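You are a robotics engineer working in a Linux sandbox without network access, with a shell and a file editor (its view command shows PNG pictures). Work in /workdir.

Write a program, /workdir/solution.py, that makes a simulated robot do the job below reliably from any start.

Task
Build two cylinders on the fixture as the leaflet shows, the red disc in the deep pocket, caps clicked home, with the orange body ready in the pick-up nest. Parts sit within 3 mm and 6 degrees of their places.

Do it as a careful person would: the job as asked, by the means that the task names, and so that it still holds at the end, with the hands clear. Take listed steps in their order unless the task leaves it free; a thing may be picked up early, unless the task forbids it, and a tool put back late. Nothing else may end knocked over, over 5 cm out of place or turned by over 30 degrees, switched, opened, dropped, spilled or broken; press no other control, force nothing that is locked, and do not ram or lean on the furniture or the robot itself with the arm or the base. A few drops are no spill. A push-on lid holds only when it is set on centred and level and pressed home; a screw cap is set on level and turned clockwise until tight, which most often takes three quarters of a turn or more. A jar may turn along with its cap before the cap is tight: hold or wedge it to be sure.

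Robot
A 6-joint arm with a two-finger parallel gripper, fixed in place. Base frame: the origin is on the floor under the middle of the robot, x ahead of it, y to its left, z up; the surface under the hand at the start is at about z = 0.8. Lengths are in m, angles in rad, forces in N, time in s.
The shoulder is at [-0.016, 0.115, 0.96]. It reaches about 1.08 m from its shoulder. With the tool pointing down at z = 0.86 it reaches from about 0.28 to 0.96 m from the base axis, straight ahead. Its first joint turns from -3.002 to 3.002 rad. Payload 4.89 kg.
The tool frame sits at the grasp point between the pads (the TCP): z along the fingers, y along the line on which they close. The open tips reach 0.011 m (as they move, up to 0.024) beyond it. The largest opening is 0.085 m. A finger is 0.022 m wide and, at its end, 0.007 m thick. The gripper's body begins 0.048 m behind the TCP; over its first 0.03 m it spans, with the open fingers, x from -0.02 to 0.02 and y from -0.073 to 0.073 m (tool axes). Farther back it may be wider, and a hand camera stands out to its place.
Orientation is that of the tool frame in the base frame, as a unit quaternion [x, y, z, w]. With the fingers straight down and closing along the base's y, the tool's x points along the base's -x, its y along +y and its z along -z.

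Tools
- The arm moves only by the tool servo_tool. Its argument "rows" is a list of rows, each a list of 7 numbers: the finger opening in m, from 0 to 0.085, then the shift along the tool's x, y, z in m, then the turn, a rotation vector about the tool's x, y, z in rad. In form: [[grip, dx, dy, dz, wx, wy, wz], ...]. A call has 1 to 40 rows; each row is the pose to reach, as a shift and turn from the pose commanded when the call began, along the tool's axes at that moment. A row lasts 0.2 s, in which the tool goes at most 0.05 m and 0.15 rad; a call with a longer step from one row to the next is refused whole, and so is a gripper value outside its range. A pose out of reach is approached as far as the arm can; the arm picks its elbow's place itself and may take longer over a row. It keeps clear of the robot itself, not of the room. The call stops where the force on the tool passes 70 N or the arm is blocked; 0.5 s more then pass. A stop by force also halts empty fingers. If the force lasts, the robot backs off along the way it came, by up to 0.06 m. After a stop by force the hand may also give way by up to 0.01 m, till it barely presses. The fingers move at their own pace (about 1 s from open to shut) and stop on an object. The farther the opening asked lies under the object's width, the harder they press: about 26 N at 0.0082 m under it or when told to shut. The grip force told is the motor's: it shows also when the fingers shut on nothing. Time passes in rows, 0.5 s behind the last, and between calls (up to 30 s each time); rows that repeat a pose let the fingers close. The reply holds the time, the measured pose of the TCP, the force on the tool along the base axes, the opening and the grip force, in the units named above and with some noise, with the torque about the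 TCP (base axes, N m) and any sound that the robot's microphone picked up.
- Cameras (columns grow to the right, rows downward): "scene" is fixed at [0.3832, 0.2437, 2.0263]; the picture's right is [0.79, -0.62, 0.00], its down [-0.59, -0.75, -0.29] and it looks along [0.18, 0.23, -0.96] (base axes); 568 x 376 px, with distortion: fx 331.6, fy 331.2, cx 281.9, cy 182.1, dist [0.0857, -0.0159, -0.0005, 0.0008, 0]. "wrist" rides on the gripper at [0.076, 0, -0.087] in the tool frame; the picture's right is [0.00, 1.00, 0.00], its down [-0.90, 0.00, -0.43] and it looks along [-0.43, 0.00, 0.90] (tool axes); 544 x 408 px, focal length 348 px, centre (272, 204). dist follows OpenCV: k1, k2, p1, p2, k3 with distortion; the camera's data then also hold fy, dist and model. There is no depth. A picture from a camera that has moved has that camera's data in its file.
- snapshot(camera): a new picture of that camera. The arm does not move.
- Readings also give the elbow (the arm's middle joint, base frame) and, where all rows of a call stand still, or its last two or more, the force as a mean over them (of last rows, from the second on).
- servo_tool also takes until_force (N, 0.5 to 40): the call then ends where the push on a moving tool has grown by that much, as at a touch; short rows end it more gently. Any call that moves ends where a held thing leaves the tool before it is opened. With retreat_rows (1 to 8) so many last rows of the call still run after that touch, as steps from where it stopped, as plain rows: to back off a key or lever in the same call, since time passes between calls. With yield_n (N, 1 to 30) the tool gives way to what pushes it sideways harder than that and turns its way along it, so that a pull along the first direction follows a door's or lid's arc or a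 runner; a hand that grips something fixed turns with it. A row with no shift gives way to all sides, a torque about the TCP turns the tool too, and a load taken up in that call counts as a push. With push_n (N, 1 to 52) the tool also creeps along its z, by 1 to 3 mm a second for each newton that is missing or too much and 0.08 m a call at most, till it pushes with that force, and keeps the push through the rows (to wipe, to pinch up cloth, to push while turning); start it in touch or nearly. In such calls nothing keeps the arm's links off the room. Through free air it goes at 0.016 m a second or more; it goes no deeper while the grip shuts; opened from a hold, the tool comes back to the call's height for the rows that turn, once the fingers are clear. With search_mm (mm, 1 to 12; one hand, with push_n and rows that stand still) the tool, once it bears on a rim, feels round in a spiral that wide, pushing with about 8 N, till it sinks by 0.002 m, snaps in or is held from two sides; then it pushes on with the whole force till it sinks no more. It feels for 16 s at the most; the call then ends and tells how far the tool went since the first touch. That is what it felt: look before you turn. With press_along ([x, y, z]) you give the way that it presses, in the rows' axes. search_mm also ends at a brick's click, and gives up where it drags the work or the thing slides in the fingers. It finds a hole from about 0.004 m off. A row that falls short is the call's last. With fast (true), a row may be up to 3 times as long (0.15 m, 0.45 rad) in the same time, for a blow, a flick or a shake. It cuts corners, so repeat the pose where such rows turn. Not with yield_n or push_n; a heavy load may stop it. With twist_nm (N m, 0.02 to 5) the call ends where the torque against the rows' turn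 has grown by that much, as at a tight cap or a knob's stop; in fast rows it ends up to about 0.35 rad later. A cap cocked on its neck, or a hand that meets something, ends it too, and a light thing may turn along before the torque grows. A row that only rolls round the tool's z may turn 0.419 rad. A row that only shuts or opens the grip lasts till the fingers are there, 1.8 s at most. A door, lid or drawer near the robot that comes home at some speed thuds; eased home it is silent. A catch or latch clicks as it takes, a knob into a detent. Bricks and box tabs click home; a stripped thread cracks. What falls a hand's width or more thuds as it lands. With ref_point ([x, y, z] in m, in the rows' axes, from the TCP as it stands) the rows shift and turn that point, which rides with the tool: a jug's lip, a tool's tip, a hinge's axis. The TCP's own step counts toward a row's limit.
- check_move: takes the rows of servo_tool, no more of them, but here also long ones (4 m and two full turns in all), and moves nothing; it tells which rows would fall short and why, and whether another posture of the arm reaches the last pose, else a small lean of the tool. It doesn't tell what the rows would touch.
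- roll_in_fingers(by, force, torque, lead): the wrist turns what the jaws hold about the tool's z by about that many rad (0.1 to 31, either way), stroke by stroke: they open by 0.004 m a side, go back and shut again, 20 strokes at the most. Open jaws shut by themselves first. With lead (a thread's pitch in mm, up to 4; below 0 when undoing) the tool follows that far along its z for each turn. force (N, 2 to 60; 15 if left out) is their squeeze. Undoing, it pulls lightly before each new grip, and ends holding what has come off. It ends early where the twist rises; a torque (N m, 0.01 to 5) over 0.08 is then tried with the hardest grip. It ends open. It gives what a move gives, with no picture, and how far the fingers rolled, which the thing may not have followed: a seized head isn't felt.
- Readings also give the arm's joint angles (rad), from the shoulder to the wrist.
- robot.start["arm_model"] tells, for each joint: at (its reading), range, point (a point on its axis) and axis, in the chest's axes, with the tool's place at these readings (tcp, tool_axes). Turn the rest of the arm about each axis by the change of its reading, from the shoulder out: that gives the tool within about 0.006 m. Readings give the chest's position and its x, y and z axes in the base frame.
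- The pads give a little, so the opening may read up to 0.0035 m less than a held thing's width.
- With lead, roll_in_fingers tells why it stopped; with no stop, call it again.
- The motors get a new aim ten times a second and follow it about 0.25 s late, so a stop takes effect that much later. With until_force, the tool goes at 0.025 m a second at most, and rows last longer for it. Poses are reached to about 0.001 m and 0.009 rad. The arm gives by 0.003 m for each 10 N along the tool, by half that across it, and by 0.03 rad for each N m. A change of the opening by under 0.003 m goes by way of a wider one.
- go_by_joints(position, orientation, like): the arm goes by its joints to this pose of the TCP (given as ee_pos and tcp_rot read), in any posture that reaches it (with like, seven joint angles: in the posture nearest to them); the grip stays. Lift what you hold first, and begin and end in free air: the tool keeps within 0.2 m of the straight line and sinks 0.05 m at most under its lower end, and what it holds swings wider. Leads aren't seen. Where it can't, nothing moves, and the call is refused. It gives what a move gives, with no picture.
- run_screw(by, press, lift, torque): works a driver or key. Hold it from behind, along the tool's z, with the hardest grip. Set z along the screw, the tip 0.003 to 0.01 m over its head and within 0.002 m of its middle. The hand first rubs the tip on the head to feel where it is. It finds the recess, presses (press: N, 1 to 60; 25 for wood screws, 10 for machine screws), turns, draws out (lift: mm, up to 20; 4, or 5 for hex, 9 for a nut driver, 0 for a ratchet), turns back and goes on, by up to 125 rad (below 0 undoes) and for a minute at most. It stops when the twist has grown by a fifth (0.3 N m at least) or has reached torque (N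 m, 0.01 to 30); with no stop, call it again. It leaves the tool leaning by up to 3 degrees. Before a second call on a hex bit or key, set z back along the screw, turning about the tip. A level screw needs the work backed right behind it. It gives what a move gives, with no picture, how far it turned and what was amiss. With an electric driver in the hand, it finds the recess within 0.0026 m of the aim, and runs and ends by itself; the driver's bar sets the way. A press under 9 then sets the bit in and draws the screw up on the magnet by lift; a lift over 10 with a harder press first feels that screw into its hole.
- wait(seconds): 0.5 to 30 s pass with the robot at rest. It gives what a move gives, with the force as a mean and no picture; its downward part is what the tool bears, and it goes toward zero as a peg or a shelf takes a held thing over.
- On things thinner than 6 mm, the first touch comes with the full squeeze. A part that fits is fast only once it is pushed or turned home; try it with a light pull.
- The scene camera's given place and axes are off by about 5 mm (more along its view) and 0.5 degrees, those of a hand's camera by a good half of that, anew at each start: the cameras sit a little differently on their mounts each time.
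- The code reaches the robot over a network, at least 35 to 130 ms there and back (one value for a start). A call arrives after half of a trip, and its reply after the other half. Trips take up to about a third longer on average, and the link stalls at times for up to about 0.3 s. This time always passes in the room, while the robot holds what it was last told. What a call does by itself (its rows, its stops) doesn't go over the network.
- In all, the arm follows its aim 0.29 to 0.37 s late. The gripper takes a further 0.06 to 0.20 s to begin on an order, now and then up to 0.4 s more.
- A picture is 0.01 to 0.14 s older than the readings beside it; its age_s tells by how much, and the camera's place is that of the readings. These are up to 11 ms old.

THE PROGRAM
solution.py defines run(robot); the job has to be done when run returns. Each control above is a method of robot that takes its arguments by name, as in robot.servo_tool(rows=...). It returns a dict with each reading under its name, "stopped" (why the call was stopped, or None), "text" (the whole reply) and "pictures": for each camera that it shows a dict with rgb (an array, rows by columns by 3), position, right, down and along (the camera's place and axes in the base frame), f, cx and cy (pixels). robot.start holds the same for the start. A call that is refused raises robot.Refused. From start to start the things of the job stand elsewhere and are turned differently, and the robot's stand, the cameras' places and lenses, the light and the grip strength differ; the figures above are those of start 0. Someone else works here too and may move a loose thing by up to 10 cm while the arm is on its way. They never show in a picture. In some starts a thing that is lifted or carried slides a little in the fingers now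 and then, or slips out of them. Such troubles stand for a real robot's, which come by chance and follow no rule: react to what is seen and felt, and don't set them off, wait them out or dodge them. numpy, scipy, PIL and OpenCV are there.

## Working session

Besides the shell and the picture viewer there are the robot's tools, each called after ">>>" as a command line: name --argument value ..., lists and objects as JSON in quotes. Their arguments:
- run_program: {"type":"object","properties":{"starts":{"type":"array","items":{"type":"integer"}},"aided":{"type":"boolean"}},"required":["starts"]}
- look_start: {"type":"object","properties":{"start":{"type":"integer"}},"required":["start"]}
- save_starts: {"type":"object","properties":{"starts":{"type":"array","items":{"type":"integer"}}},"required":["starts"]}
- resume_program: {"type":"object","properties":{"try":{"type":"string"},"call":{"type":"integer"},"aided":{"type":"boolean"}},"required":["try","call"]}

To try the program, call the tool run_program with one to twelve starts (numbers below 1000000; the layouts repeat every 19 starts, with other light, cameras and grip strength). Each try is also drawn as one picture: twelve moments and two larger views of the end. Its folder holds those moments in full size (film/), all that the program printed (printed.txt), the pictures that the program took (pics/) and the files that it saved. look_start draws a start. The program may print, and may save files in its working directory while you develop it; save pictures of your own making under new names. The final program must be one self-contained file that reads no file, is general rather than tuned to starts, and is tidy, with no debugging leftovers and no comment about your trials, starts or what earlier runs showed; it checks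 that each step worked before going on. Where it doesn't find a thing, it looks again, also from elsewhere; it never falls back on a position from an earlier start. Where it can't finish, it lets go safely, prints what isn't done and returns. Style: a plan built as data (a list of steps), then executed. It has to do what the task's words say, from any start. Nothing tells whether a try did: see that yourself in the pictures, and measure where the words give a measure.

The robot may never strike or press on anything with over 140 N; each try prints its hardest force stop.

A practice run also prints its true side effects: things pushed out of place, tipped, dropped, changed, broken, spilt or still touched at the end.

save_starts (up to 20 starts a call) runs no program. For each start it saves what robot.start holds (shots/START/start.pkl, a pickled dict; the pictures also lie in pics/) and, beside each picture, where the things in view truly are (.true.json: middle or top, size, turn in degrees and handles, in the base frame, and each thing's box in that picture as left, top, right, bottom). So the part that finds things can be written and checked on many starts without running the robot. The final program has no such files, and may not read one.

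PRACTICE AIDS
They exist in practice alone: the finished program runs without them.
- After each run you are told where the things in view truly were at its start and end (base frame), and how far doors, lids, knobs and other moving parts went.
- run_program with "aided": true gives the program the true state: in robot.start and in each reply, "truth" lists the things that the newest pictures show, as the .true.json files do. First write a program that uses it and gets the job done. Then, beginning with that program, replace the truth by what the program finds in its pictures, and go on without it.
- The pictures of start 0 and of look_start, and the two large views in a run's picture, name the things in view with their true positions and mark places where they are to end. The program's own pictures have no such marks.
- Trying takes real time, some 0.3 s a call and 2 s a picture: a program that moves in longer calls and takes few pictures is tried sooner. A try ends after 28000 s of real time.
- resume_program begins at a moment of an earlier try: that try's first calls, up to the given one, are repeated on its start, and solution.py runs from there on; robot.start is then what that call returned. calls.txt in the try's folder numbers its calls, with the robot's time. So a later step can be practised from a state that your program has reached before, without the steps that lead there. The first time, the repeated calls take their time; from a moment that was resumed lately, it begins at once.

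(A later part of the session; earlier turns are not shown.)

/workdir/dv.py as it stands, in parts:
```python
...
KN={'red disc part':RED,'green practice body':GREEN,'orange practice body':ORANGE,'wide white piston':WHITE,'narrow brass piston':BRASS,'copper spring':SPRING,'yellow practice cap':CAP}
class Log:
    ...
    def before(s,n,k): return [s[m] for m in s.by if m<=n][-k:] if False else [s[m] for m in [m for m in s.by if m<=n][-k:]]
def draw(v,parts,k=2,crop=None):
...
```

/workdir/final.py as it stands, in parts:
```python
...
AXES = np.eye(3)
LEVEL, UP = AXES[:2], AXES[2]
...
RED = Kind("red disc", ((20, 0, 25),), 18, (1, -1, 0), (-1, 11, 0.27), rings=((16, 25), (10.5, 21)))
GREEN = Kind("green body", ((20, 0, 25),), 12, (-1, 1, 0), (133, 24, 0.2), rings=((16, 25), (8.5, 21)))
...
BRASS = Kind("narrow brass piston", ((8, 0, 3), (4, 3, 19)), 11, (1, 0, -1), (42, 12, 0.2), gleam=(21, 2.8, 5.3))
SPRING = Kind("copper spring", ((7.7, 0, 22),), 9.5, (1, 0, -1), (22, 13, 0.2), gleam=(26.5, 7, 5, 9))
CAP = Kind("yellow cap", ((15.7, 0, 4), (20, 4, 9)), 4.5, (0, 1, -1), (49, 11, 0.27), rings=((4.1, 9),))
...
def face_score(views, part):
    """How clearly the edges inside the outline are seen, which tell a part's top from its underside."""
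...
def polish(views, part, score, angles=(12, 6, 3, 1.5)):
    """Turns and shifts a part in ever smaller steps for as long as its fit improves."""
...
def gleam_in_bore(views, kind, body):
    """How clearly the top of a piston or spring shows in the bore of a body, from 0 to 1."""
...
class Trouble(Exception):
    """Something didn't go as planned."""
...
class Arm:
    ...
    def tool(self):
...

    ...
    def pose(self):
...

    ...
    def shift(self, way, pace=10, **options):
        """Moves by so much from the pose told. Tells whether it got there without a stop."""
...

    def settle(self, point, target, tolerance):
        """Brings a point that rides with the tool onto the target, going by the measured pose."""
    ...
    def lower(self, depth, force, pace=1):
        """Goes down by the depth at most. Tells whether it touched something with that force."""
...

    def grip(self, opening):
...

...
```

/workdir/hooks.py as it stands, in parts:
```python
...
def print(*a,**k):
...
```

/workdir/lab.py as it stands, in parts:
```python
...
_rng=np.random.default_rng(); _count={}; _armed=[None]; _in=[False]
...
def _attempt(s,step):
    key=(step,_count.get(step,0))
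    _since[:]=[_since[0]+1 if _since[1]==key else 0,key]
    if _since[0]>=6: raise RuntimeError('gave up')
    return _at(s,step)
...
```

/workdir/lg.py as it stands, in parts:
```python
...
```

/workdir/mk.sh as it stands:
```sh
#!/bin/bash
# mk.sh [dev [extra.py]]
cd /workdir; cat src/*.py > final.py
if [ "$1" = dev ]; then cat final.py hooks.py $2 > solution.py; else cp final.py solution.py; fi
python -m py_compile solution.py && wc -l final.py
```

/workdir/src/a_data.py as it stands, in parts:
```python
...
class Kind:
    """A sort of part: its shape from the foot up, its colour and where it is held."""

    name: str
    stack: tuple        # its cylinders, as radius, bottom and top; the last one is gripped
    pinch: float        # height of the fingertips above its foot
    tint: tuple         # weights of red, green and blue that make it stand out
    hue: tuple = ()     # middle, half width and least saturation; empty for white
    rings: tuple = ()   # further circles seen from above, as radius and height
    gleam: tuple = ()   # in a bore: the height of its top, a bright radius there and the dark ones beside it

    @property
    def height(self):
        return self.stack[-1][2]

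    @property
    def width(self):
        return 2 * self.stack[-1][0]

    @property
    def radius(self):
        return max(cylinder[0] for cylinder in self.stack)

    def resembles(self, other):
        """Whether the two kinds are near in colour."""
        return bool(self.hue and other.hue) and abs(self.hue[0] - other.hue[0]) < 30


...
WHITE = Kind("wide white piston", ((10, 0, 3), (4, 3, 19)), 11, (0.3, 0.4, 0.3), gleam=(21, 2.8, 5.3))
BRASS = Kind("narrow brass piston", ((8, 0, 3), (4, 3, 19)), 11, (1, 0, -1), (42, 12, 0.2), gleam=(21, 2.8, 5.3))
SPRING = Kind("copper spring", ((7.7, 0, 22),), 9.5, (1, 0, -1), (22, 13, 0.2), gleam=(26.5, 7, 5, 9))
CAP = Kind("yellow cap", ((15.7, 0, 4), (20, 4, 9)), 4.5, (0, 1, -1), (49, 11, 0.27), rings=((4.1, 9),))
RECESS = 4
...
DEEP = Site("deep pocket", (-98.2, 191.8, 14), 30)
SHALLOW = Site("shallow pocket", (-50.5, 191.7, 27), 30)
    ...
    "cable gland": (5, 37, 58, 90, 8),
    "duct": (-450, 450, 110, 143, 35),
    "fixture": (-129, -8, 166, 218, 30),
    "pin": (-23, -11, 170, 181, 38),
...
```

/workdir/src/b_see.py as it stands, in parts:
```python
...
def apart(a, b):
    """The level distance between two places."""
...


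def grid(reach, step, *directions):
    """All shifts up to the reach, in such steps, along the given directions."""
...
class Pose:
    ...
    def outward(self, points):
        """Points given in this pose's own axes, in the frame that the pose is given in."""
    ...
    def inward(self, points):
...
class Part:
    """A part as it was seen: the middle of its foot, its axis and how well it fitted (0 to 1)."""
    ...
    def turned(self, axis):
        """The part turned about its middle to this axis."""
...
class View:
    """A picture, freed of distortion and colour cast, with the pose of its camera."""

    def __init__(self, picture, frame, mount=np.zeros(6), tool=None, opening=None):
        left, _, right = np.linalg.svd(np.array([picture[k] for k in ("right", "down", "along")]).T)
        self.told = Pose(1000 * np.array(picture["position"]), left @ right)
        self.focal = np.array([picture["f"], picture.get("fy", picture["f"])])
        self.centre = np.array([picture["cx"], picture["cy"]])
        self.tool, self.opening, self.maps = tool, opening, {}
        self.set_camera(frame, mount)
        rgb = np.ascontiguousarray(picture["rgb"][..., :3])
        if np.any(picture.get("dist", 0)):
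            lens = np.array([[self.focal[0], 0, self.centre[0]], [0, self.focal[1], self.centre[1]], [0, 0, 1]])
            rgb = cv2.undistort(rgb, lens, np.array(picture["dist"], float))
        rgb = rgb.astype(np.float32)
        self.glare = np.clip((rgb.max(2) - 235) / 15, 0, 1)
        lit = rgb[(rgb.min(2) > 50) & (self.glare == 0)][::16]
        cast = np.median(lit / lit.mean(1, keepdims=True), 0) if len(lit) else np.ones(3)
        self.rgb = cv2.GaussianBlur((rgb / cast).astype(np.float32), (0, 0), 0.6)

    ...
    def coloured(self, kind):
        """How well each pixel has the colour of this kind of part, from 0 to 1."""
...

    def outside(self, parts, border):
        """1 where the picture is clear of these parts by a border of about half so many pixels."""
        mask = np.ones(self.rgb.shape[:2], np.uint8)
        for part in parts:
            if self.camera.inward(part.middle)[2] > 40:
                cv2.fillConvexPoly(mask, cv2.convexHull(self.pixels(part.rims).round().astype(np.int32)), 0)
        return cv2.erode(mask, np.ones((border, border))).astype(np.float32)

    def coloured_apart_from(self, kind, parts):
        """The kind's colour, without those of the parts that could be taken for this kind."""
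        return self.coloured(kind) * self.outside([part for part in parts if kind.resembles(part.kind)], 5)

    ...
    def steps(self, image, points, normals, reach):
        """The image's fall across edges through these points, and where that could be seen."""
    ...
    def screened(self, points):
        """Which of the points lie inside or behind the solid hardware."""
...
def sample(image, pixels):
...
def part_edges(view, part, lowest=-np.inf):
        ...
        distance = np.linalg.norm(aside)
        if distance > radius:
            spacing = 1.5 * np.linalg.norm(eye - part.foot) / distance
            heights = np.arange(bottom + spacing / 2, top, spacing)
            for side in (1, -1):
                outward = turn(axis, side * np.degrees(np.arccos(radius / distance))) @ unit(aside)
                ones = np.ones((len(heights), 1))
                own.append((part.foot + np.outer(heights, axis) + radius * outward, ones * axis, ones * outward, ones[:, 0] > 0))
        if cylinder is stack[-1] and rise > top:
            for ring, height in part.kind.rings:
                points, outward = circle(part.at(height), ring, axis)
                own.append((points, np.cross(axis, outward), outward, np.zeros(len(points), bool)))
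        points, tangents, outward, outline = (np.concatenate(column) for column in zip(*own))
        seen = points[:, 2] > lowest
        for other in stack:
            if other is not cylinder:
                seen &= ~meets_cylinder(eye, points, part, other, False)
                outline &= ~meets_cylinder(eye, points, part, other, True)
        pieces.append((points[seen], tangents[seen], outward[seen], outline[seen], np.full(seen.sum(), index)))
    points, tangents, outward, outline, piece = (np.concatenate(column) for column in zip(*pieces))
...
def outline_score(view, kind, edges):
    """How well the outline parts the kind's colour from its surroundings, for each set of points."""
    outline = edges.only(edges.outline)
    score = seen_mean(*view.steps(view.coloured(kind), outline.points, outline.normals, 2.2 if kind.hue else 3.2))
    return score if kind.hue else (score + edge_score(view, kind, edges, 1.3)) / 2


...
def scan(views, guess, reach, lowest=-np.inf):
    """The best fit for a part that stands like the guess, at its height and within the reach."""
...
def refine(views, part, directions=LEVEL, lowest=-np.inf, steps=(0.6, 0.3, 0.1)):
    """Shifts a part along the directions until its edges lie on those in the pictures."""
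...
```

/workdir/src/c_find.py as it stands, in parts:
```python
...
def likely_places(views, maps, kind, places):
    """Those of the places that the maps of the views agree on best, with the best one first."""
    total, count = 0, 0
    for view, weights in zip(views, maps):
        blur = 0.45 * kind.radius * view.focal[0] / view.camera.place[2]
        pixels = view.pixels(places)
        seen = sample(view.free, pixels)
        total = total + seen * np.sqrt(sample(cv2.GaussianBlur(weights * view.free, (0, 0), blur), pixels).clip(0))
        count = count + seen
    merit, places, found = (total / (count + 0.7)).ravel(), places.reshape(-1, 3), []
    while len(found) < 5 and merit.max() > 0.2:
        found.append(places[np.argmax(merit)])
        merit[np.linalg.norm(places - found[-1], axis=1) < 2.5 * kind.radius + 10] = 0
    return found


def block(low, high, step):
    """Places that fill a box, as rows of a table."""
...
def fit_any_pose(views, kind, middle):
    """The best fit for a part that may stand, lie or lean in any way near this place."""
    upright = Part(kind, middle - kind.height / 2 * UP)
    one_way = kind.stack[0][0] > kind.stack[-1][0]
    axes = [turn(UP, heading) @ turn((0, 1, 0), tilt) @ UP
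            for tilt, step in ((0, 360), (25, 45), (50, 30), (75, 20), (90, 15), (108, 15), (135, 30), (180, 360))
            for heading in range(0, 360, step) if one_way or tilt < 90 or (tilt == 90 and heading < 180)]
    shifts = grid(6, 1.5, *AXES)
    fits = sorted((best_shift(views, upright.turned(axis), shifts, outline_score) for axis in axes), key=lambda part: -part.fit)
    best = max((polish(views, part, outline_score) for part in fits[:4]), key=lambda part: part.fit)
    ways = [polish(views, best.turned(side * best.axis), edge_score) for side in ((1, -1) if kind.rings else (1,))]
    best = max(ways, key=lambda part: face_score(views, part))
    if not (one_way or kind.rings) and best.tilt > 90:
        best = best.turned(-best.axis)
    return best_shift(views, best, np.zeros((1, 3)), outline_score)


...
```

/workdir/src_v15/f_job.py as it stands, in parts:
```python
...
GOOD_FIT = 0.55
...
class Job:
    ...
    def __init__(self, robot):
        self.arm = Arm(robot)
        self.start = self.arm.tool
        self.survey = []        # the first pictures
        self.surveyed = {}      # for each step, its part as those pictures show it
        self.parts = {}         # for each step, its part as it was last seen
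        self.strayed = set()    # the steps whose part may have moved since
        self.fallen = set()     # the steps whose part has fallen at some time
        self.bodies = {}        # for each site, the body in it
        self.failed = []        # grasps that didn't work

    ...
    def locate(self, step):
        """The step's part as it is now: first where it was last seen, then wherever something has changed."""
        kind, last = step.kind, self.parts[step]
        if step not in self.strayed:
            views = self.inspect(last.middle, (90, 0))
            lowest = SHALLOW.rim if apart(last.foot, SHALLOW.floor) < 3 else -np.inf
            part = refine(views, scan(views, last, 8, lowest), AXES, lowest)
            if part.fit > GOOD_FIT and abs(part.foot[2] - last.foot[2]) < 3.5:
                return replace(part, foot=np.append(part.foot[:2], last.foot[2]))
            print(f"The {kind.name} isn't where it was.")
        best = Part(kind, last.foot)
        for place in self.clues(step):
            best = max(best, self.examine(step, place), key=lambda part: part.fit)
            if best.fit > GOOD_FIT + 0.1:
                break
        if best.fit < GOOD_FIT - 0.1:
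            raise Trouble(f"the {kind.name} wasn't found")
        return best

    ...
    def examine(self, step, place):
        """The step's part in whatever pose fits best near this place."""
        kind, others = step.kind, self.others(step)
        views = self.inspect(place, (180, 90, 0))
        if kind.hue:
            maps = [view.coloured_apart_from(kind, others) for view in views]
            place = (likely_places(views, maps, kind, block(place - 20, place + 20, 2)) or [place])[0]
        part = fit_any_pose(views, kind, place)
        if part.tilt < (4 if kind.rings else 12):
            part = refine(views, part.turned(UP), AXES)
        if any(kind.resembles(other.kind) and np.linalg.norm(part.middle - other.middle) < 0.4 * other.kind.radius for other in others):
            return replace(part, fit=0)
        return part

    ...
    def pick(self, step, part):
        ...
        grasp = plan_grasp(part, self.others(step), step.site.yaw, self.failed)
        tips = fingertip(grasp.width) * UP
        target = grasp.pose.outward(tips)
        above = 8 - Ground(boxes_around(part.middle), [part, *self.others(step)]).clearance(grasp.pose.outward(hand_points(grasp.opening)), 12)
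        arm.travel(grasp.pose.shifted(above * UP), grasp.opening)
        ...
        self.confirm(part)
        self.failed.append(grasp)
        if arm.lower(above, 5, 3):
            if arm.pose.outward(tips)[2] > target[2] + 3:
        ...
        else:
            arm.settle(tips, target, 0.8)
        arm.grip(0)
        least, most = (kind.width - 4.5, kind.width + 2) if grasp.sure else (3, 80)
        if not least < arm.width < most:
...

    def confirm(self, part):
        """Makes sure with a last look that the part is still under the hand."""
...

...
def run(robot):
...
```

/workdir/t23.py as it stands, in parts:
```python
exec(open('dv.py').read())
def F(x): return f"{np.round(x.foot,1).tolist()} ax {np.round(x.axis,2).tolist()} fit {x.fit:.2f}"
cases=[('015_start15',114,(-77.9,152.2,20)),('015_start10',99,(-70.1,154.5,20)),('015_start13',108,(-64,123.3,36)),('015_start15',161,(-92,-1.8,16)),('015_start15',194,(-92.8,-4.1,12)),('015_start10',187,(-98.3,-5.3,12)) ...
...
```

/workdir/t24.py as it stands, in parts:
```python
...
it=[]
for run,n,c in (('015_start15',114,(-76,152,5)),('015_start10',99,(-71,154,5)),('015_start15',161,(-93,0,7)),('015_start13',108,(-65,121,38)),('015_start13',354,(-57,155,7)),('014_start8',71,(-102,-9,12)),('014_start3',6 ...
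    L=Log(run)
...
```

View /workdir/o.png

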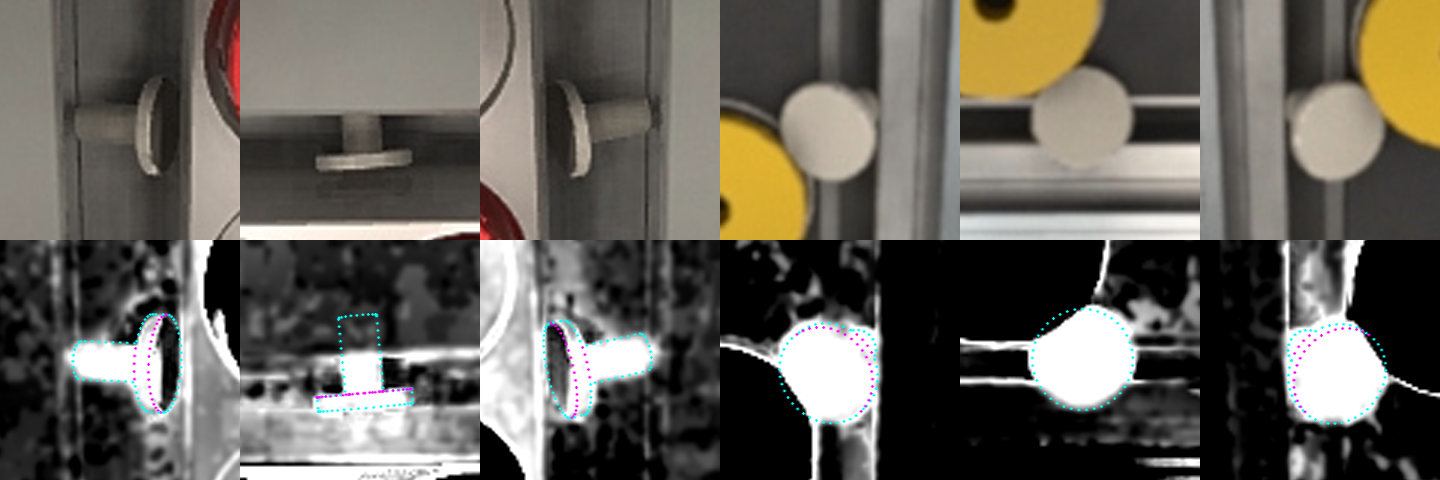

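```bash
cd /workdir && python - <<'E'
p='src/c_find.py'; s=open(p).read()
s=s.replace("seen = sample(view.free, pixels)\n        total = total + seen * np.sqrt","seen = sample(view.free, pixels) * ~view.screened(places)\n        total = total + seen * np.sqrt")
open(p,'w').write(s)
p='src/a_data.py'; s=open(p).read()
s=s.replace('"duct": (-450, 450, 110, 143, 35)','"duct": (-450, 450, 110, 142.5, 35)').replace('"fixture": (-129, -8, 166, 218, 30)','"fixture": (-129, -8, 165.5, 218, 30)')
open(p,'w').write(s)
E
cat > t29.py <<'E'
exec(open('dv.py').read())
from multiprocessing import Pool
import os
def job(run):
    L=Log(run); out=[]
    ns=[n for n in L.by if 'examine' in L.by[n]['tag']]
    for n in ns[2::3]:
        vs=L.before(n,3); T=[(c,t) for v in vs for k,c,t in v.truth if k is WHITE]
        if not T: continue
        c,t=T[0]; pl=np.mean([L.frame.inward(v.tool.place) for v in vs],0)
        if apart(pl,c)>20 or c[2]>50 or apart(c,DEEP.floor)<5 or apart(c,SHALLOW.floor)<30: continue
        place=c+np.random.uniform(-1,1,3)*(8,8,12)
        r=[]
        for f in (lambda v:v.coloured(WHITE), lambda v:(v.coloured(WHITE)-cv2.GaussianBlur(v.coloured(WHITE),(0,0),25)).clip(0)):
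            q=(likely_places(vs,[f(v) for v in vs],WHITE,block(place-20,place+20,2)) or [place])[0]; r.append(np.abs(q-c).max())
        out.append((run,n,np.round(c),t['tilt'],np.round(r)))
    return out
with Pool(6) as P:
    for o in P.map(job,[r for r in sorted(os.listdir('runs')) if r[:3]=='016']):
        print(' | '.join(f"{x[1]} {x[2].astype(int).tolist()} t{x[3]} {x[4]}" for x in o if x[4].max()>6),' n',len(o))
E
nproc; python t29.py
```

```text
2
118 [-60, -115, 10] t0 [12. 12.] | 276 [-52, -114, 10] t0 [11. 11.] | 309 [-80, 97, 10] t0 [9. 9.] | 343 [-82, 121, 45] t0 [11.  9.] | 378 [-73, 153, 10] t0 [3. 9.] | 437 [-73, 153, 10] t0 [1. 8.]  n 12
128 [-52, 28, 6] t153 [8. 8.] | 190 [-52, 28, 6] t153 [7. 7.] | 374 [-54, -114, 8] t0 [7. 7.] | 508 [-58, -115, 8] t0 [8. 8.] | 559 [-60, -113, 8] t0 [9. 9.] | 591 [-76, 153, 6] t110 [8. 6.] | 795 [-53, -114, 8] t0 [8. 8.]  n 19
199 [-54, -116, 10] t0 [9. 9.] | 250 [-45, -116, 10] t0 [7. 7.] | 409 [-51, -116, 10] t0 [9. 9.] | 487 [-54, -116, 10] t0 [9. 9.]  n 15
164 [-54, -115, 9] t0 [7. 7.] | 237 [-53, -113, 9] t0 [7. 7.] | 314 [-52, -114, 9] t0 [9. 9.] | 600 [-67, 156, 7] t111 [26.  4.]  n 19
95 [-85, 94, 9] t0 [8. 8.] | 128 [-75, 126, 44] t0 [8. 6.] | 163 [-73, 126, 44] t0 [8. 8.] | 196 [-74, 131, 44] t0 [7. 7.] | 229 [-77, 153, 7] t111 [7. 5.] | 327 [-77, 153, 7] t111 [7. 5.] | 333 [-77, 153, 7] t111 [9. 7.] | 426 [-77, 153, 7] t111 [7. 5.] | 432 [-77, 153, 7] t111 [9. 7.] | 531 [-77, 153, 7] t111 [25.  5.] | 537 [-77, 153, 7] t111 [19.  5.] | 642 [-77, 153, 7] t111 [9. 7.]  n 14
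133 [-76, 123, 44] t0 [8. 6.] | 166 [-76, 127, 44] t0 [6. 8.]  n 5
```

```bash
cd /workdir && python - <<'E'
p='src/c_find.py'; s=open(p).read()
old=s[s.index("        blur = 0.45 * kind.radius"):s.index("        count = count + seen")]
new='''        radius = kind.radius * view.focal[0] / view.camera.place[2]
        near, around = (cv2.GaussianBlur(weights * view.free, (0, 0), share * radius) for share in (0.5, 2))
        pixels = view.pixels(places)
        seen = sample(view.free, pixels) * ~view.screened(places)
        total = total + seen * np.sqrt(sample(near - around, pixels).clip(0))
'''
s=s.replace(old,new)
s=s.replace("shifts = grid(6, 1.5, *AXES)\n","shifts = grid(6, 1.5, *AXES) * (1, 1, 2)\n")
open(p,'w').write(s)
p='src/f_job.py'; s=open(p).read()
s=s.replace('''        if kind.hue:
            maps = [view.coloured_apart_from(kind, others) for view in views]
            place = (likely_places(views, maps, kind, block(place - 20, place + 20, 2)) or [place])[0]
''','''        maps = [view.coloured_apart_from(kind, others) for view in views]
        place = (likely_places(views, maps, kind, block(place - 20, place + 20, 2)) or [place])[0]
''')
open(p,'w').write(s)
E
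cat > t30.py <<'E'
exec(open('dv.py').read())
from multiprocessing import Pool
import os,re
cv2.setNumThreads(1)
def job(run):
    L=Log(run); out=[]; tr=open(f'runs/{run}/trace.txt').read(); done=[]
    for n,k,fit0 in re.findall(r'^(\d+)\s+examine -> <(.{6}).*fit ([-\d.]+)',tr,re.M):
        n=int(n); kind=[x for x in KN.values() if x.name[:6]==k][0]
        if kind is RED: continue
        vs=L.before(n,3); pl=np.mean([L.frame.inward(v.tool.place) for v in vs],0)
        T=[(c,t) for v in vs for kk,c,t in v.truth if kk is kind and apart(pl,c)<20]
        if not T: continue
        c,t=T[0]
        if any(kk is kind and np.linalg.norm(c-cc)<2 for kk,cc in done): continue
        done.append((kind,c))
        place=c+np.random.uniform(-1,1,3)*(8,8,12)
        q=(likely_places(vs,[v.coloured(kind) for v in vs],kind,block(place-20,place+20,2)) or [place])[0]
        p=fit_any_pose(vs,kind,q)
        out.append(f"{run[2:]} {n} {k} {np.round(c).astype(int).tolist()} t{t['tilt']} clue{np.round(q-c).astype(int).tolist()} fit {p.fit:.2f}/{fit0} err {np.round(p.middle-c).astype(int).tolist()} tilt {p.tilt:.0f}"+(' <<<<' if apart(p.middle,c)>3 and kind is not SPRING or abs(p.tilt-t['tilt'])>10 and abs(180-p.tilt-t['tilt'])>10*(kind is SPRING) or p.fit<.6 else ''))
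    return out
with Pool(2) as P:
    R=sum(P.map(job,[r for r in sorted(os.listdir('runs')) if r[:3] in sys.argv[1:]],1),[])
print(len(R)); print('\n'.join(x for x in R if '<<<<' in x or 'copper' in x))
E
time python t30.py 015 016
```

```text
79
5_start10 397 copper [-75, 123, 41] t0 clue[1, 0, -9] fit 0.94/0.45 err [0, 0, 4] tilt 0
5_start10 720 copper [-50, 37, 6] t0 clue[0, -1, -11] fit 0.95/0.50 err [0, 0, 4] tilt 0
5_start11 146 copper [-75, 149, 9] t90 clue[-1, 10, 1] fit 0.28/0.23 err [-1, 3, 0] tilt 86 <<<<
5_start13 299 copper [-76, 101, 14] t180 clue[0, 1, -20] fit 0.93/0.94 err [0, 1, -3] tilt 1
5_start15 358 copper [-74, 120, 41] t0 clue[0, -1, -9] fit 0.84/0.44 err [0, 0, 4] tilt 0
5_start15 683 copper [-50, 124, 41] t0 clue[-1, 2, -9] fit 0.84/0.45 err [0, 0, 4] tilt 0
5_start15 745 yellow [-49, 74, 11] t171 clue[0, 1, -4] fit 1.00/0.99 err [-1, 1, -3] tilt 11 <<<<
5_start15 767 yellow [-59, -113, 4] t180 clue[-1, 1, -5] fit 1.00/1.00 err [-1, 0, -4] tilt 2 <<<<
6_start14 104 wide w [-52, 28, 6] t153 clue[0, -2, 5] fit 0.51/0.52 err [0, -1, 1] tilt 156 <<<<
6_start14 402 wide w [-75, 92, 8] t0 clue[0, 1, -7] fit 0.60/0.62 err [0, -1, 1] tilt 3 <<<<
6_start14 591 wide w [-76, 153, 6] t110 clue[-1, 1, 8] fit 0.56/0.58 err [0, -2, 2] tilt 106 <<<<
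6_start14 686 wide w [-58, -115, 6] t110 clue[3, 1, -3] fit 0.60/0.60 err [0, 0, 0] tilt 111 <<<<
6_start18 229 wide w [-77, 153, 7] t111 clue[1, 3, 6] fit 0.46/0.46 err [1, 0, 0] tilt 111 <<<<
real	4m57.650s
user	9m26.999s
sys	0m4.572s
```

```bash
cd /workdir && cat > t31.py <<'E'
exec(open('dv.py').read())
def F(x): return f"{np.round(x.foot,1).tolist()} ax {np.round(x.axis,2).tolist()} fit {x.fit:.2f}"
it=[]
L=Log('015_start15')
for n,c in ((745,(-49,74,11)),(767,(-59,-113,4))):
    vs=L.before(n,3)
    p=fit_any_pose(vs,CAP,np.array(c,float)-(0,0,4)); print(F(p))
    for side in (1,-1):
        for dz in (0,4):
            q=polish(vs,replace(p.turned(side*p.axis),foot=p.turned(side*p.axis).foot+dz*UP),edge_score); print('  ',side,dz,F(q),round(face_score(vs,q)))
    for v in vs: it.append(draw(v,[p],2,crop=(c,60)))
L=Log('015_start11'); vs=L.before(146,3); c=(-75,149,9)
p=fit_any_pose(vs,SPRING,np.array(c,float)); print(F(p))
it2=[draw(v,[],3,crop=(c,40)) for v in vs]
for v in vs:
    v.raw=np.repeat((v.coloured(SPRING)*255).astype(np.uint8)[...,None],3,2); it2.append(draw(v,[p],3,crop=(c,40)))
cv2.imwrite('o.png',np.vstack([np.hstack(it),np.hstack(it2)])[...,::-1])
E
python t31.py
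```

```text
[-49.9, 75.7, 3.5] ax [-0.0, -0.17, 0.98] fit 0.99
   1 0 [-49.9, 75.7, 3.5] ax [-0.0, -0.17, 0.98] fit 5.51 99
   1 4 [-49.9, 75.7, 3.4] ax [-0.0, -0.17, 0.98] fit 5.51 99
   -1 0 [-49.9, 72.6, 16.2] ax [0.0, 0.28, -0.96] fit 3.67 93
   -1 4 [-49.9, 72.6, 16.3] ax [0.0, 0.28, -0.96] fit 3.67 93
[-60.3, -113.5, 9.0] ax [0.0, 0.1, -0.99] fit 1.00
   1 0 [-60.3, -113.5, 9.0] ax [0.0, 0.1, -0.99] fit 3.70 115
   1 4 [-60.3, -113.5, 9.2] ax [0.0, 0.1, -0.99] fit 3.70 117
   -1 0 [-60.3, -112.9, -3.7] ax [0.0, 0.03, 1.0] fit 5.70 107
   -1 4 [-60.3, -112.9, -3.7] ax [0.0, 0.03, 1.0] fit 5.70 107
[-76.1, 140.8, 7.9] ax [0.0, 1.0, 0.05] fit 0.28
```

View /workdir/o.png

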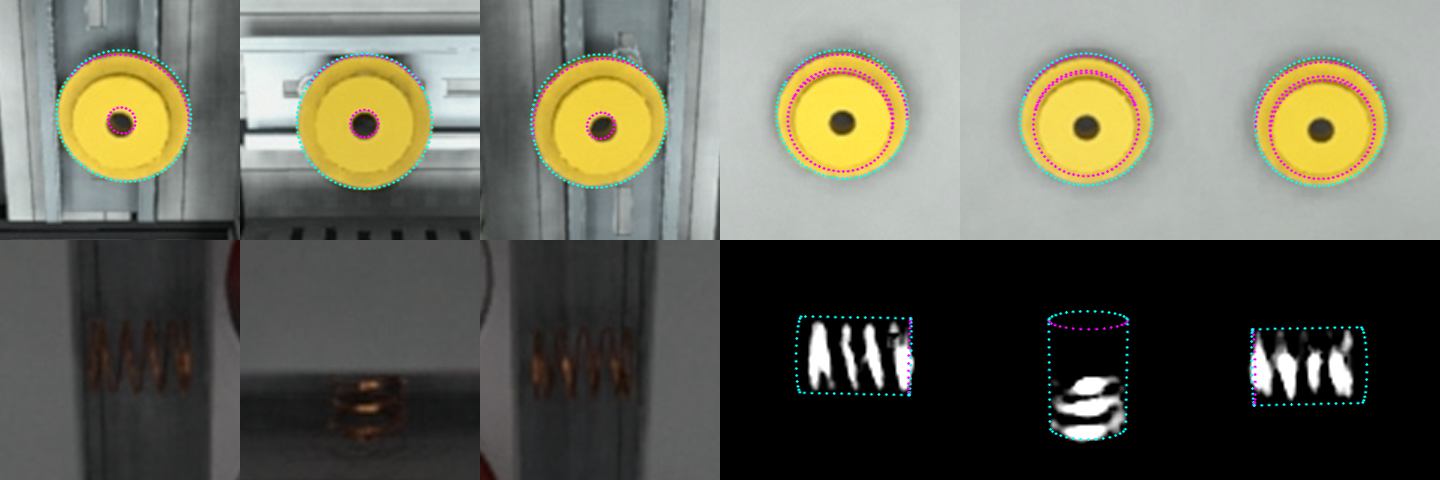

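```bash
cd /workdir && python - <<'E'
p='src/a_data.py'; s=open(p).read()
s=s.replace("    rings: tuple = ()   # further circles seen from above, as radius and height\n","    rings: tuple = ()   # further circles on its top or underside, as radius and height\n")
s=s.replace("    gleam: tuple = ()   # in a bore: the height of its top, a bright radius there and the dark ones beside it\n","    gleam: tuple = ()   # in a bore: the height of its top, a bright radius there and the dark ones beside it\n    gaps: int = 1       # how many pixels of background can show through it\n")
s=s.replace("gleam=(26.5, 7, 5, 9))","gleam=(26.5, 7, 5, 9), gaps=17)").replace("rings=((4.1, 9),))","rings=((4.1, 9), (4.1, 0)))")
open(p,'w').write(s)
p='src/b_see.py'; s=open(p).read()
s=s.replace('''        if cylinder is stack[-1] and rise > top:
            for ring, height in part.kind.rings:
                points, outward''','''        for ring, height in part.kind.rings:
            if bottom <= height <= top and (rise > top if height else rise < 0):
                points, outward''')
s=s.replace('''    def outside(self, parts, border):''','''    def covered(self, kind):
        """The kind's colour with the gaps filled in that such a part has."""
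        if kind not in self.maps:
            brush = cv2.getStructuringElement(cv2.MORPH_ELLIPSE, (kind.gaps, kind.gaps))
            self.maps[kind] = cv2.morphologyEx(self.coloured(kind), cv2.MORPH_CLOSE, brush)
        return self.maps[kind]

    def outside(self, parts, border):''')
s=s.replace('''    def coloured_apart_from(self, kind, parts):
        """The kind's colour, without those of the parts that could be taken for this kind."""
        return self.coloured(kind) *''','''    def covered_apart_from(self, kind, parts):
        """What the kind covers, without those of the parts that could be taken for it."""
        return self.covered(kind) *''')
s=s.replace("view.steps(view.coloured(kind), outline.points","view.steps(view.covered(kind), outline.points")
open(p,'w').write(s)
p='src/f_job.py'; s=open(p).read()
s=s.replace("coloured_apart_from","covered_apart_from")
old=s[s.index("        if arm.lower(above, 5, 3):"):s.index("        arm.grip(0)\n        least")]
s=s.replace(old,'''        if not self.reach_down(tips, target):
            raise Trouble(f"the fingers touched something above the {kind.name}")
''')
s=s.replace('''    def confirm(self, part):''','''    def reach_down(self, tips, target):
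        """Lowers the fingertips to the target. Where they land on an edge, they try a little to either side."""
        arm = self.arm
        for aside in (0, -0.6, 0.6, -1.2, 1.2, 0):
            if not arm.lower(arm.pose.outward(tips)[2] - target[2], 5, 3):
                arm.settle(tips, target, 0.8)
                return True
            short = arm.pose.outward(tips)[2] - target[2]
            arm.shift((1.2 if short < 3 else 3) * UP)
            if short < 3:
                return True
            arm.settle(tips, target + (short + 3) * UP + aside * arm.pose.axes[:, 0], 0.3)
        return False

    def confirm(self, part):''')
open(p,'w').write(s)
E
sed -i 's/v.coloured(SPRING)/v.covered(SPRING)/' t31.py; sed -i 's/v.coloured(kind)/v.covered(kind)/' t30.py; python t31.py
```

```text
[-50.1, 72.8, 15.8] ax [0.03, 0.28, -0.96] fit 0.98
   1 0 [-50.1, 72.8, 15.8] ax [0.03, 0.28, -0.96] fit 3.72 126
   1 4 [-49.9, 72.8, 15.9] ax [0.0, 0.28, -0.96] fit 3.72 124
   -1 0 [-49.9, 75.7, 3.5] ax [-0.0, -0.17, 0.98] fit 5.51 99
   -1 4 [-49.9, 75.7, 3.4] ax [0.0, -0.17, 0.98] fit 5.51 99
[-60.2, -113.4, 9.0] ax [-0.03, 0.08, -1.0] fit 1.00
   1 0 [-60.2, -113.4, 9.0] ax [-0.03, 0.08, -1.0] fit 3.78 152
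   1 4 [-60.2, -113.4, 9.0] ax [-0.03, 0.08, -1.0] fit 3.78 152
   -1 0 [-60.3, -112.9, -3.7] ax [-0.0, 0.03, 1.0] fit 5.70 107
   -1 4 [-60.3, -112.9, -3.7] ax [-0.0, 0.03, 1.0] fit 5.70 107
[-76.1, 140.8, 7.9] ax [0.0, 1.0, 0.05] fit 0.34
```

View /workdir/o.png

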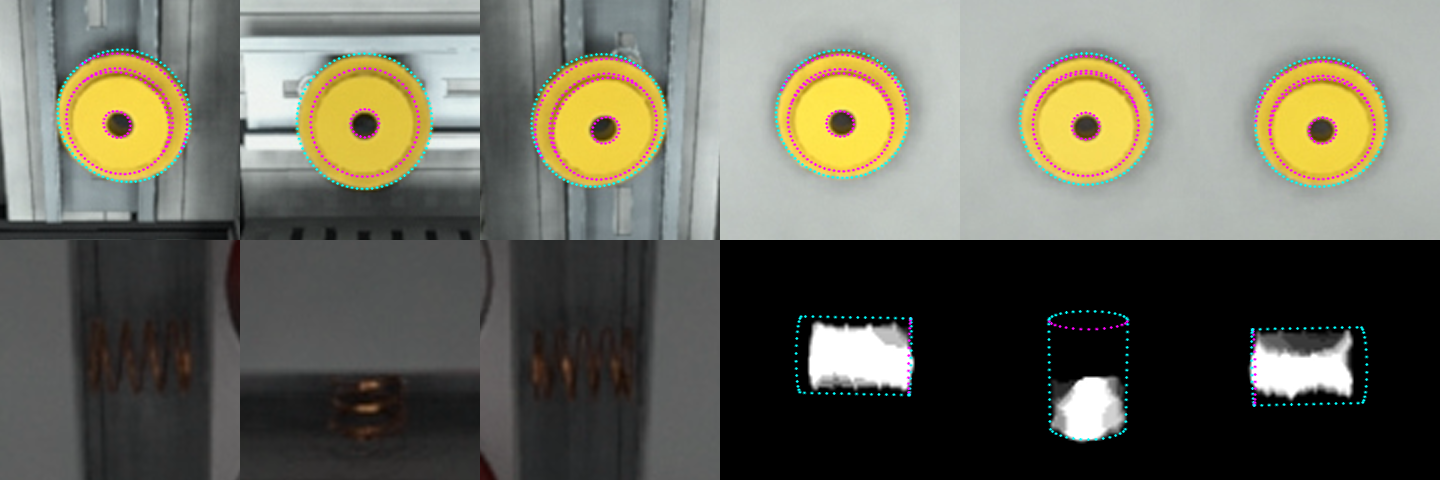

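```bash
cd /workdir && cat > t32.py <<'E'
exec(open('dv.py').read())
import os
for run in sorted(os.listdir('runs')):
    if run[:3]<'014': continue
    L=Log(run); ns=[n for n in L.by if L.by[n]['cam']=='wrist'][:40:3]
    P=np.array([np.percentile(cv2.imdecode(L.by[n]['pic']['png'],1).mean(2),[50,85]) for n in ns])
    print(run[4:],P.min(0).round(),P.max(0).round(),end='; ')
E
python t32.py
```

```text
start1 [ 92. 166.] [185. 209.]; start2 [ 94. 158.] [182. 198.]; start3 [ 84. 134.] [160. 186.]; start4 [ 82. 144.] [154. 187.]; start6 [105. 173.] [183. 216.]; start7 [ 94. 160.] [167. 192.]; start8 [ 81. 143.] [149. 170.]; start9 [ 94. 149.] [170. 206.]; start10 [ 88. 147.] [150. 176.]; start11 [58. 91.] [108. 117.]; start13 [106. 169.] [168. 203.]; start15 [ 85. 162.] [177. 195.]; start12 [ 83. 158.] [177. 217.]; start14 [ 67. 124.] [131. 145.]; start16 [ 91. 172.] [181. 204.]; start17 [ 61. 143.] [162. 196.]; start18 [ 59. 142.] [148. 169.]; start19 [ 78. 130.] [139. 162.]; 
```

```bash
cd /workdir && python - <<'E'
p='src/b_see.py'; s=open(p).read()
s=s.replace('''        self.rgb = cv2.GaussianBlur((rgb / cast)''','''        gain = np.clip(175 / (np.percentile(rgb[::4, ::4], 85) + 1), 1, 2.5)
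        self.rgb = cv2.GaussianBlur((rgb * gain / cast)''')
s=s.replace("freed of distortion and colour cast,","freed of distortion, colour cast and underexposure,")
open(p,'w').write(s)
p='src/a_data.py'; s=open(p).read()
s=s.replace("rings=((4.1, 9), (4.1, 0)))","rings=((4.1, 9), (4.1, 0), (14.2, 0)))").replace("(22, 13, 0.2), gleam=(26.5","(22, 13, 0.16), gleam=(26.5")
open(p,'w').write(s)
p='src/f_job.py'; s=open(p).read()
s=s.replace('''        if best.fit < GOOD_FIT - 0.1:
            raise Trouble(f"the {kind.name} wasn't found")
''','''        if best.fit < GOOD_FIT - (0.25 if step in self.missed else 0.1):
            self.missed.add(step)
            raise Trouble(f"the {kind.name} wasn't found")
''')
s=s.replace('''        self.bodies = {} ''','''        self.missed = set()     # the steps whose part was searched for in vain, so that a fainter sight will do
        self.bodies = {} ''')
open(p,'w').write(s)
E
python t31.py; ls t18.py t14.py t15.py; grep -l gleam t*.py
```

```text
[-49.9, 73.2, 16.1] ax [0.0, 0.18, -0.98] fit 0.99
   1 0 [-49.9, 73.2, 16.1] ax [0.0, 0.18, -0.98] fit 3.36 195
   1 4 [-49.9, 73.2, 16.2] ax [0.0, 0.18, -0.98] fit 3.36 195
   -1 0 [-49.9, 75.8, 3.5] ax [-0.0, -0.18, 0.98] fit 5.67 100
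   -1 4 [-49.9, 75.8, 3.6] ax [-0.0, -0.18, 0.98] fit 5.67 100
[-60.2, -112.5, 8.8] ax [-0.03, -0.03, -1.0] fit 1.00
   1 0 [-60.2, -112.5, 8.8] ax [-0.03, -0.03, -1.0] fit 3.29 184
   1 4 [-60.2, -112.5, 8.9] ax [-0.03, -0.03, -1.0] fit 3.29 184
   -1 0 [-60.3, -112.9, -3.7] ax [0.0, 0.03, 1.0] fit 5.70 107
   -1 4 [-60.3, -112.9, -3.7] ax [-0.0, 0.03, 1.0] fit 5.70 107
[-76.3, 140.8, 8.4] ax [0.01, 1.0, 0.03] fit 0.62
t14.py
t15.py
t18.py
t12.py
t13.py
t18.py
```

View /workdir/o.png

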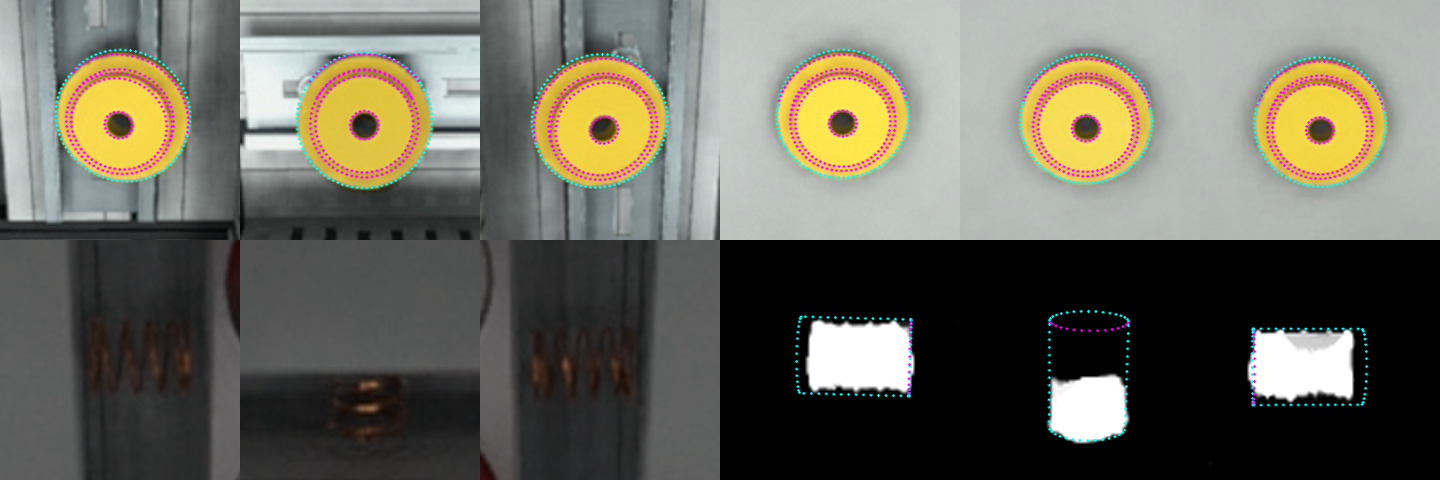

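```bash
cd /workdir && cat > t33.py <<'E'
exec(open('dv.py').read())
from multiprocessing import Pool
import os,re
cv2.setNumThreads(1)
def job(run):
    L=Log(run); tr=open(f'runs/{run}/trace.txt').read(); out=[]
    # gleam for both kinds at every check, and empty bores
    for n,b,f,g in re.findall(r'^(\d+)\s+refine <(red di|green ) \[(.*?)\].*\n\d+\s+gleam_in_bore -> ([\d.]+)',tr,re.M):
        n=int(n); kind=RED if b[0]=='r' else GREEN; body=Part(kind,np.array(eval(f))); vs=L.before(n,2)
        out.append(f"{b[0]} {g}: "+'/'.join(f"{gleam_in_bore(vs,k,body):.2f}" for k in (WHITE if kind is RED else BRASS,SPRING)))
    em=[]
    for n,b,f in re.findall(r'^(\d+)\s+refine <(red di|green ) \[(.*?)\].*\n\d+ >>> Done: (?:red|green)',tr,re.M):
        n=int(n); kind=RED if b[0]=='r' else GREEN; body=Part(kind,np.array(eval(f))); vs=L.before(n,2)
        em.append('/'.join(f"{gleam_in_bore(vs,k,body):.2f}" for k in (WHITE if kind is RED else BRASS,SPRING)))
    fits=[]
    for n,k,f,fit in re.findall(r'^(\d+)\s+refine <(.{6}) \[(.*?)\] ax  fit ([\d.]+)>\n\d+\s+locate',tr,re.M):
        kind=[x for x in KN.values() if x.name[:6]==k][0]; old=Part(kind,np.array(eval(f))); vs=L.before(int(n),2)
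        if kind is RED or 'examine' in vs[0].tag: continue
        p=refine(vs,scan(vs,replace(old,foot=np.append(old.foot[:2]+(2.3,-1.4),7)),8),AXES)
        fits.append(f"{k[0]}{p.fit-float(fit):+.2f},{apart(p.foot,old.foot):.1f}")
    return run[4:]+' '+' '.join(out)+' empty '+' '.join(em)+'\n    '+' '.join(fits)
with Pool(2) as P: print('\n'.join(P.map(job,[r for r in sorted(os.listdir('runs')) if r[:3] in sys.argv[1:]],1)))
E
python t33.py 014 015
```

```text
start1  empty 0.00/0.00 0.17/0.00
    w-0.07,0.2 c-0.00,0.0 y-0.00,0.0 g-0.01,0.0 n-0.00,0.0 c-0.01,0.1 y-0.00,0.0 o+0.00,0.0
start2  empty 0.00/0.00 0.00/0.00
    w-0.04,0.0 c-0.02,0.1 y-0.00,0.0 g-0.01,0.0 n+0.00,0.0 c-0.02,0.0 y+0.00,0.0 o-0.00,0.1
start3  empty 0.00/0.00 0.03/0.00
    w-0.04,0.2 c-0.00,0.0 y-0.01,0.1 g-0.00,0.1 n-0.00,0.1 c-0.01,0.0 y+0.00,0.0 o-0.00,0.0
start4  empty 0.00/0.00 0.07/0.00
    w+0.03,0.2 c-0.00,0.1 y-0.00,0.0 g-0.01,0.0 n-0.00,0.0 c-0.00,0.0 y+0.00,0.0 o-0.00,0.0
start6  empty 0.00/0.00 0.00/0.00
    w-0.01,0.2 c-0.02,0.1 y-0.00,0.0 g-0.01,0.0 n-0.00,0.1 c-0.01,0.1 y+0.00,0.0 o-0.01,0.0
start7  empty 0.00/0.00 0.03/0.00
    w-0.03,0.3 c-0.01,0.1 y+0.00,0.0 g+0.00,0.0 n-0.00,0.0 c-0.01,0.0 y-0.01,0.0 o-0.00,0.0
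start8  empty 0.00/0.00 0.04/0.00
    w+0.01,0.2 c-0.00,0.0 y+0.00,0.0 g-0.01,0.0 n+0.01,0.1 c-0.01,0.0 y+0.00,0.0 o+0.00,0.1
start9  empty 0.00/0.00 0.07/0.00
    w-0.00,0.1 c+0.01,0.0 y+0.00,0.0 g-0.00,0.1 n-0.02,0.0 c+0.00,0.1 y+0.00,0.0 o-0.00,0.0
start10 r 0.00: 0.00/0.00 r 0.00: 0.00/0.00 r 0.44: 0.00/0.46 g 0.75: 0.77/0.07 g 0.56: 0.89/0.58 empty 0.00/0.00 0.00/0.00
    w-0.02,0.1 c-0.01,0.1 y+0.00,0.0 g-0.00,0.1 n-0.00,0.0 c-0.01,0.0 y-0.00,0.0 o-0.00,0.0
start11 r 0.90: 0.81/0.04 r 0.01: 0.81/0.03 empty 0.00/0.00
    w+0.07,0.1 c-0.01,0.0
start13 r 0.00: 0.00/0.00 r 0.00: 0.00/0.00 r 0.43: 0.00/0.43 empty 0.00/0.00
    w+0.02,0.3 c-0.01,0.1 y+0.01,0.0 g-0.01,0.0
start15 r 0.00: 0.00/0.00 r 0.00: 0.00/0.00 r 0.45: 0.00/0.46 g 0.00: 0.00/0.00 g 0.74: 0.75/-0.00 g 0.03: 0.76/0.03 g 0.49: 0.89/0.49 empty 0.00/0.00 0.00/0.00
    w-0.04,0.1 c-0.00,0.1 y-0.00,0.0 g-0.01,0.1 n-0.00,0.1 c-0.00,0.0 y-0.00,0.0 o-0.00,0.0
```

```bash
cd /workdir && sed -i 's/_since\[0\]>=6/_since[0]>=8/' lab.py && cat > lab1.py <<'E'
_RUN=lambda step: step.kind in (RED,GREEN,SPRING,BRASS)
_N=lambda step: 3 if step.kind in (SPRING,BRASS) else 0
_WHERE=lambda p,last: 140<p[1]<170 if last else (15<p[1]<130 or _rng.random()<.25)
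E
./mk.sh dev "lab.py lab1.py"
```

```text
1372 final.py
```

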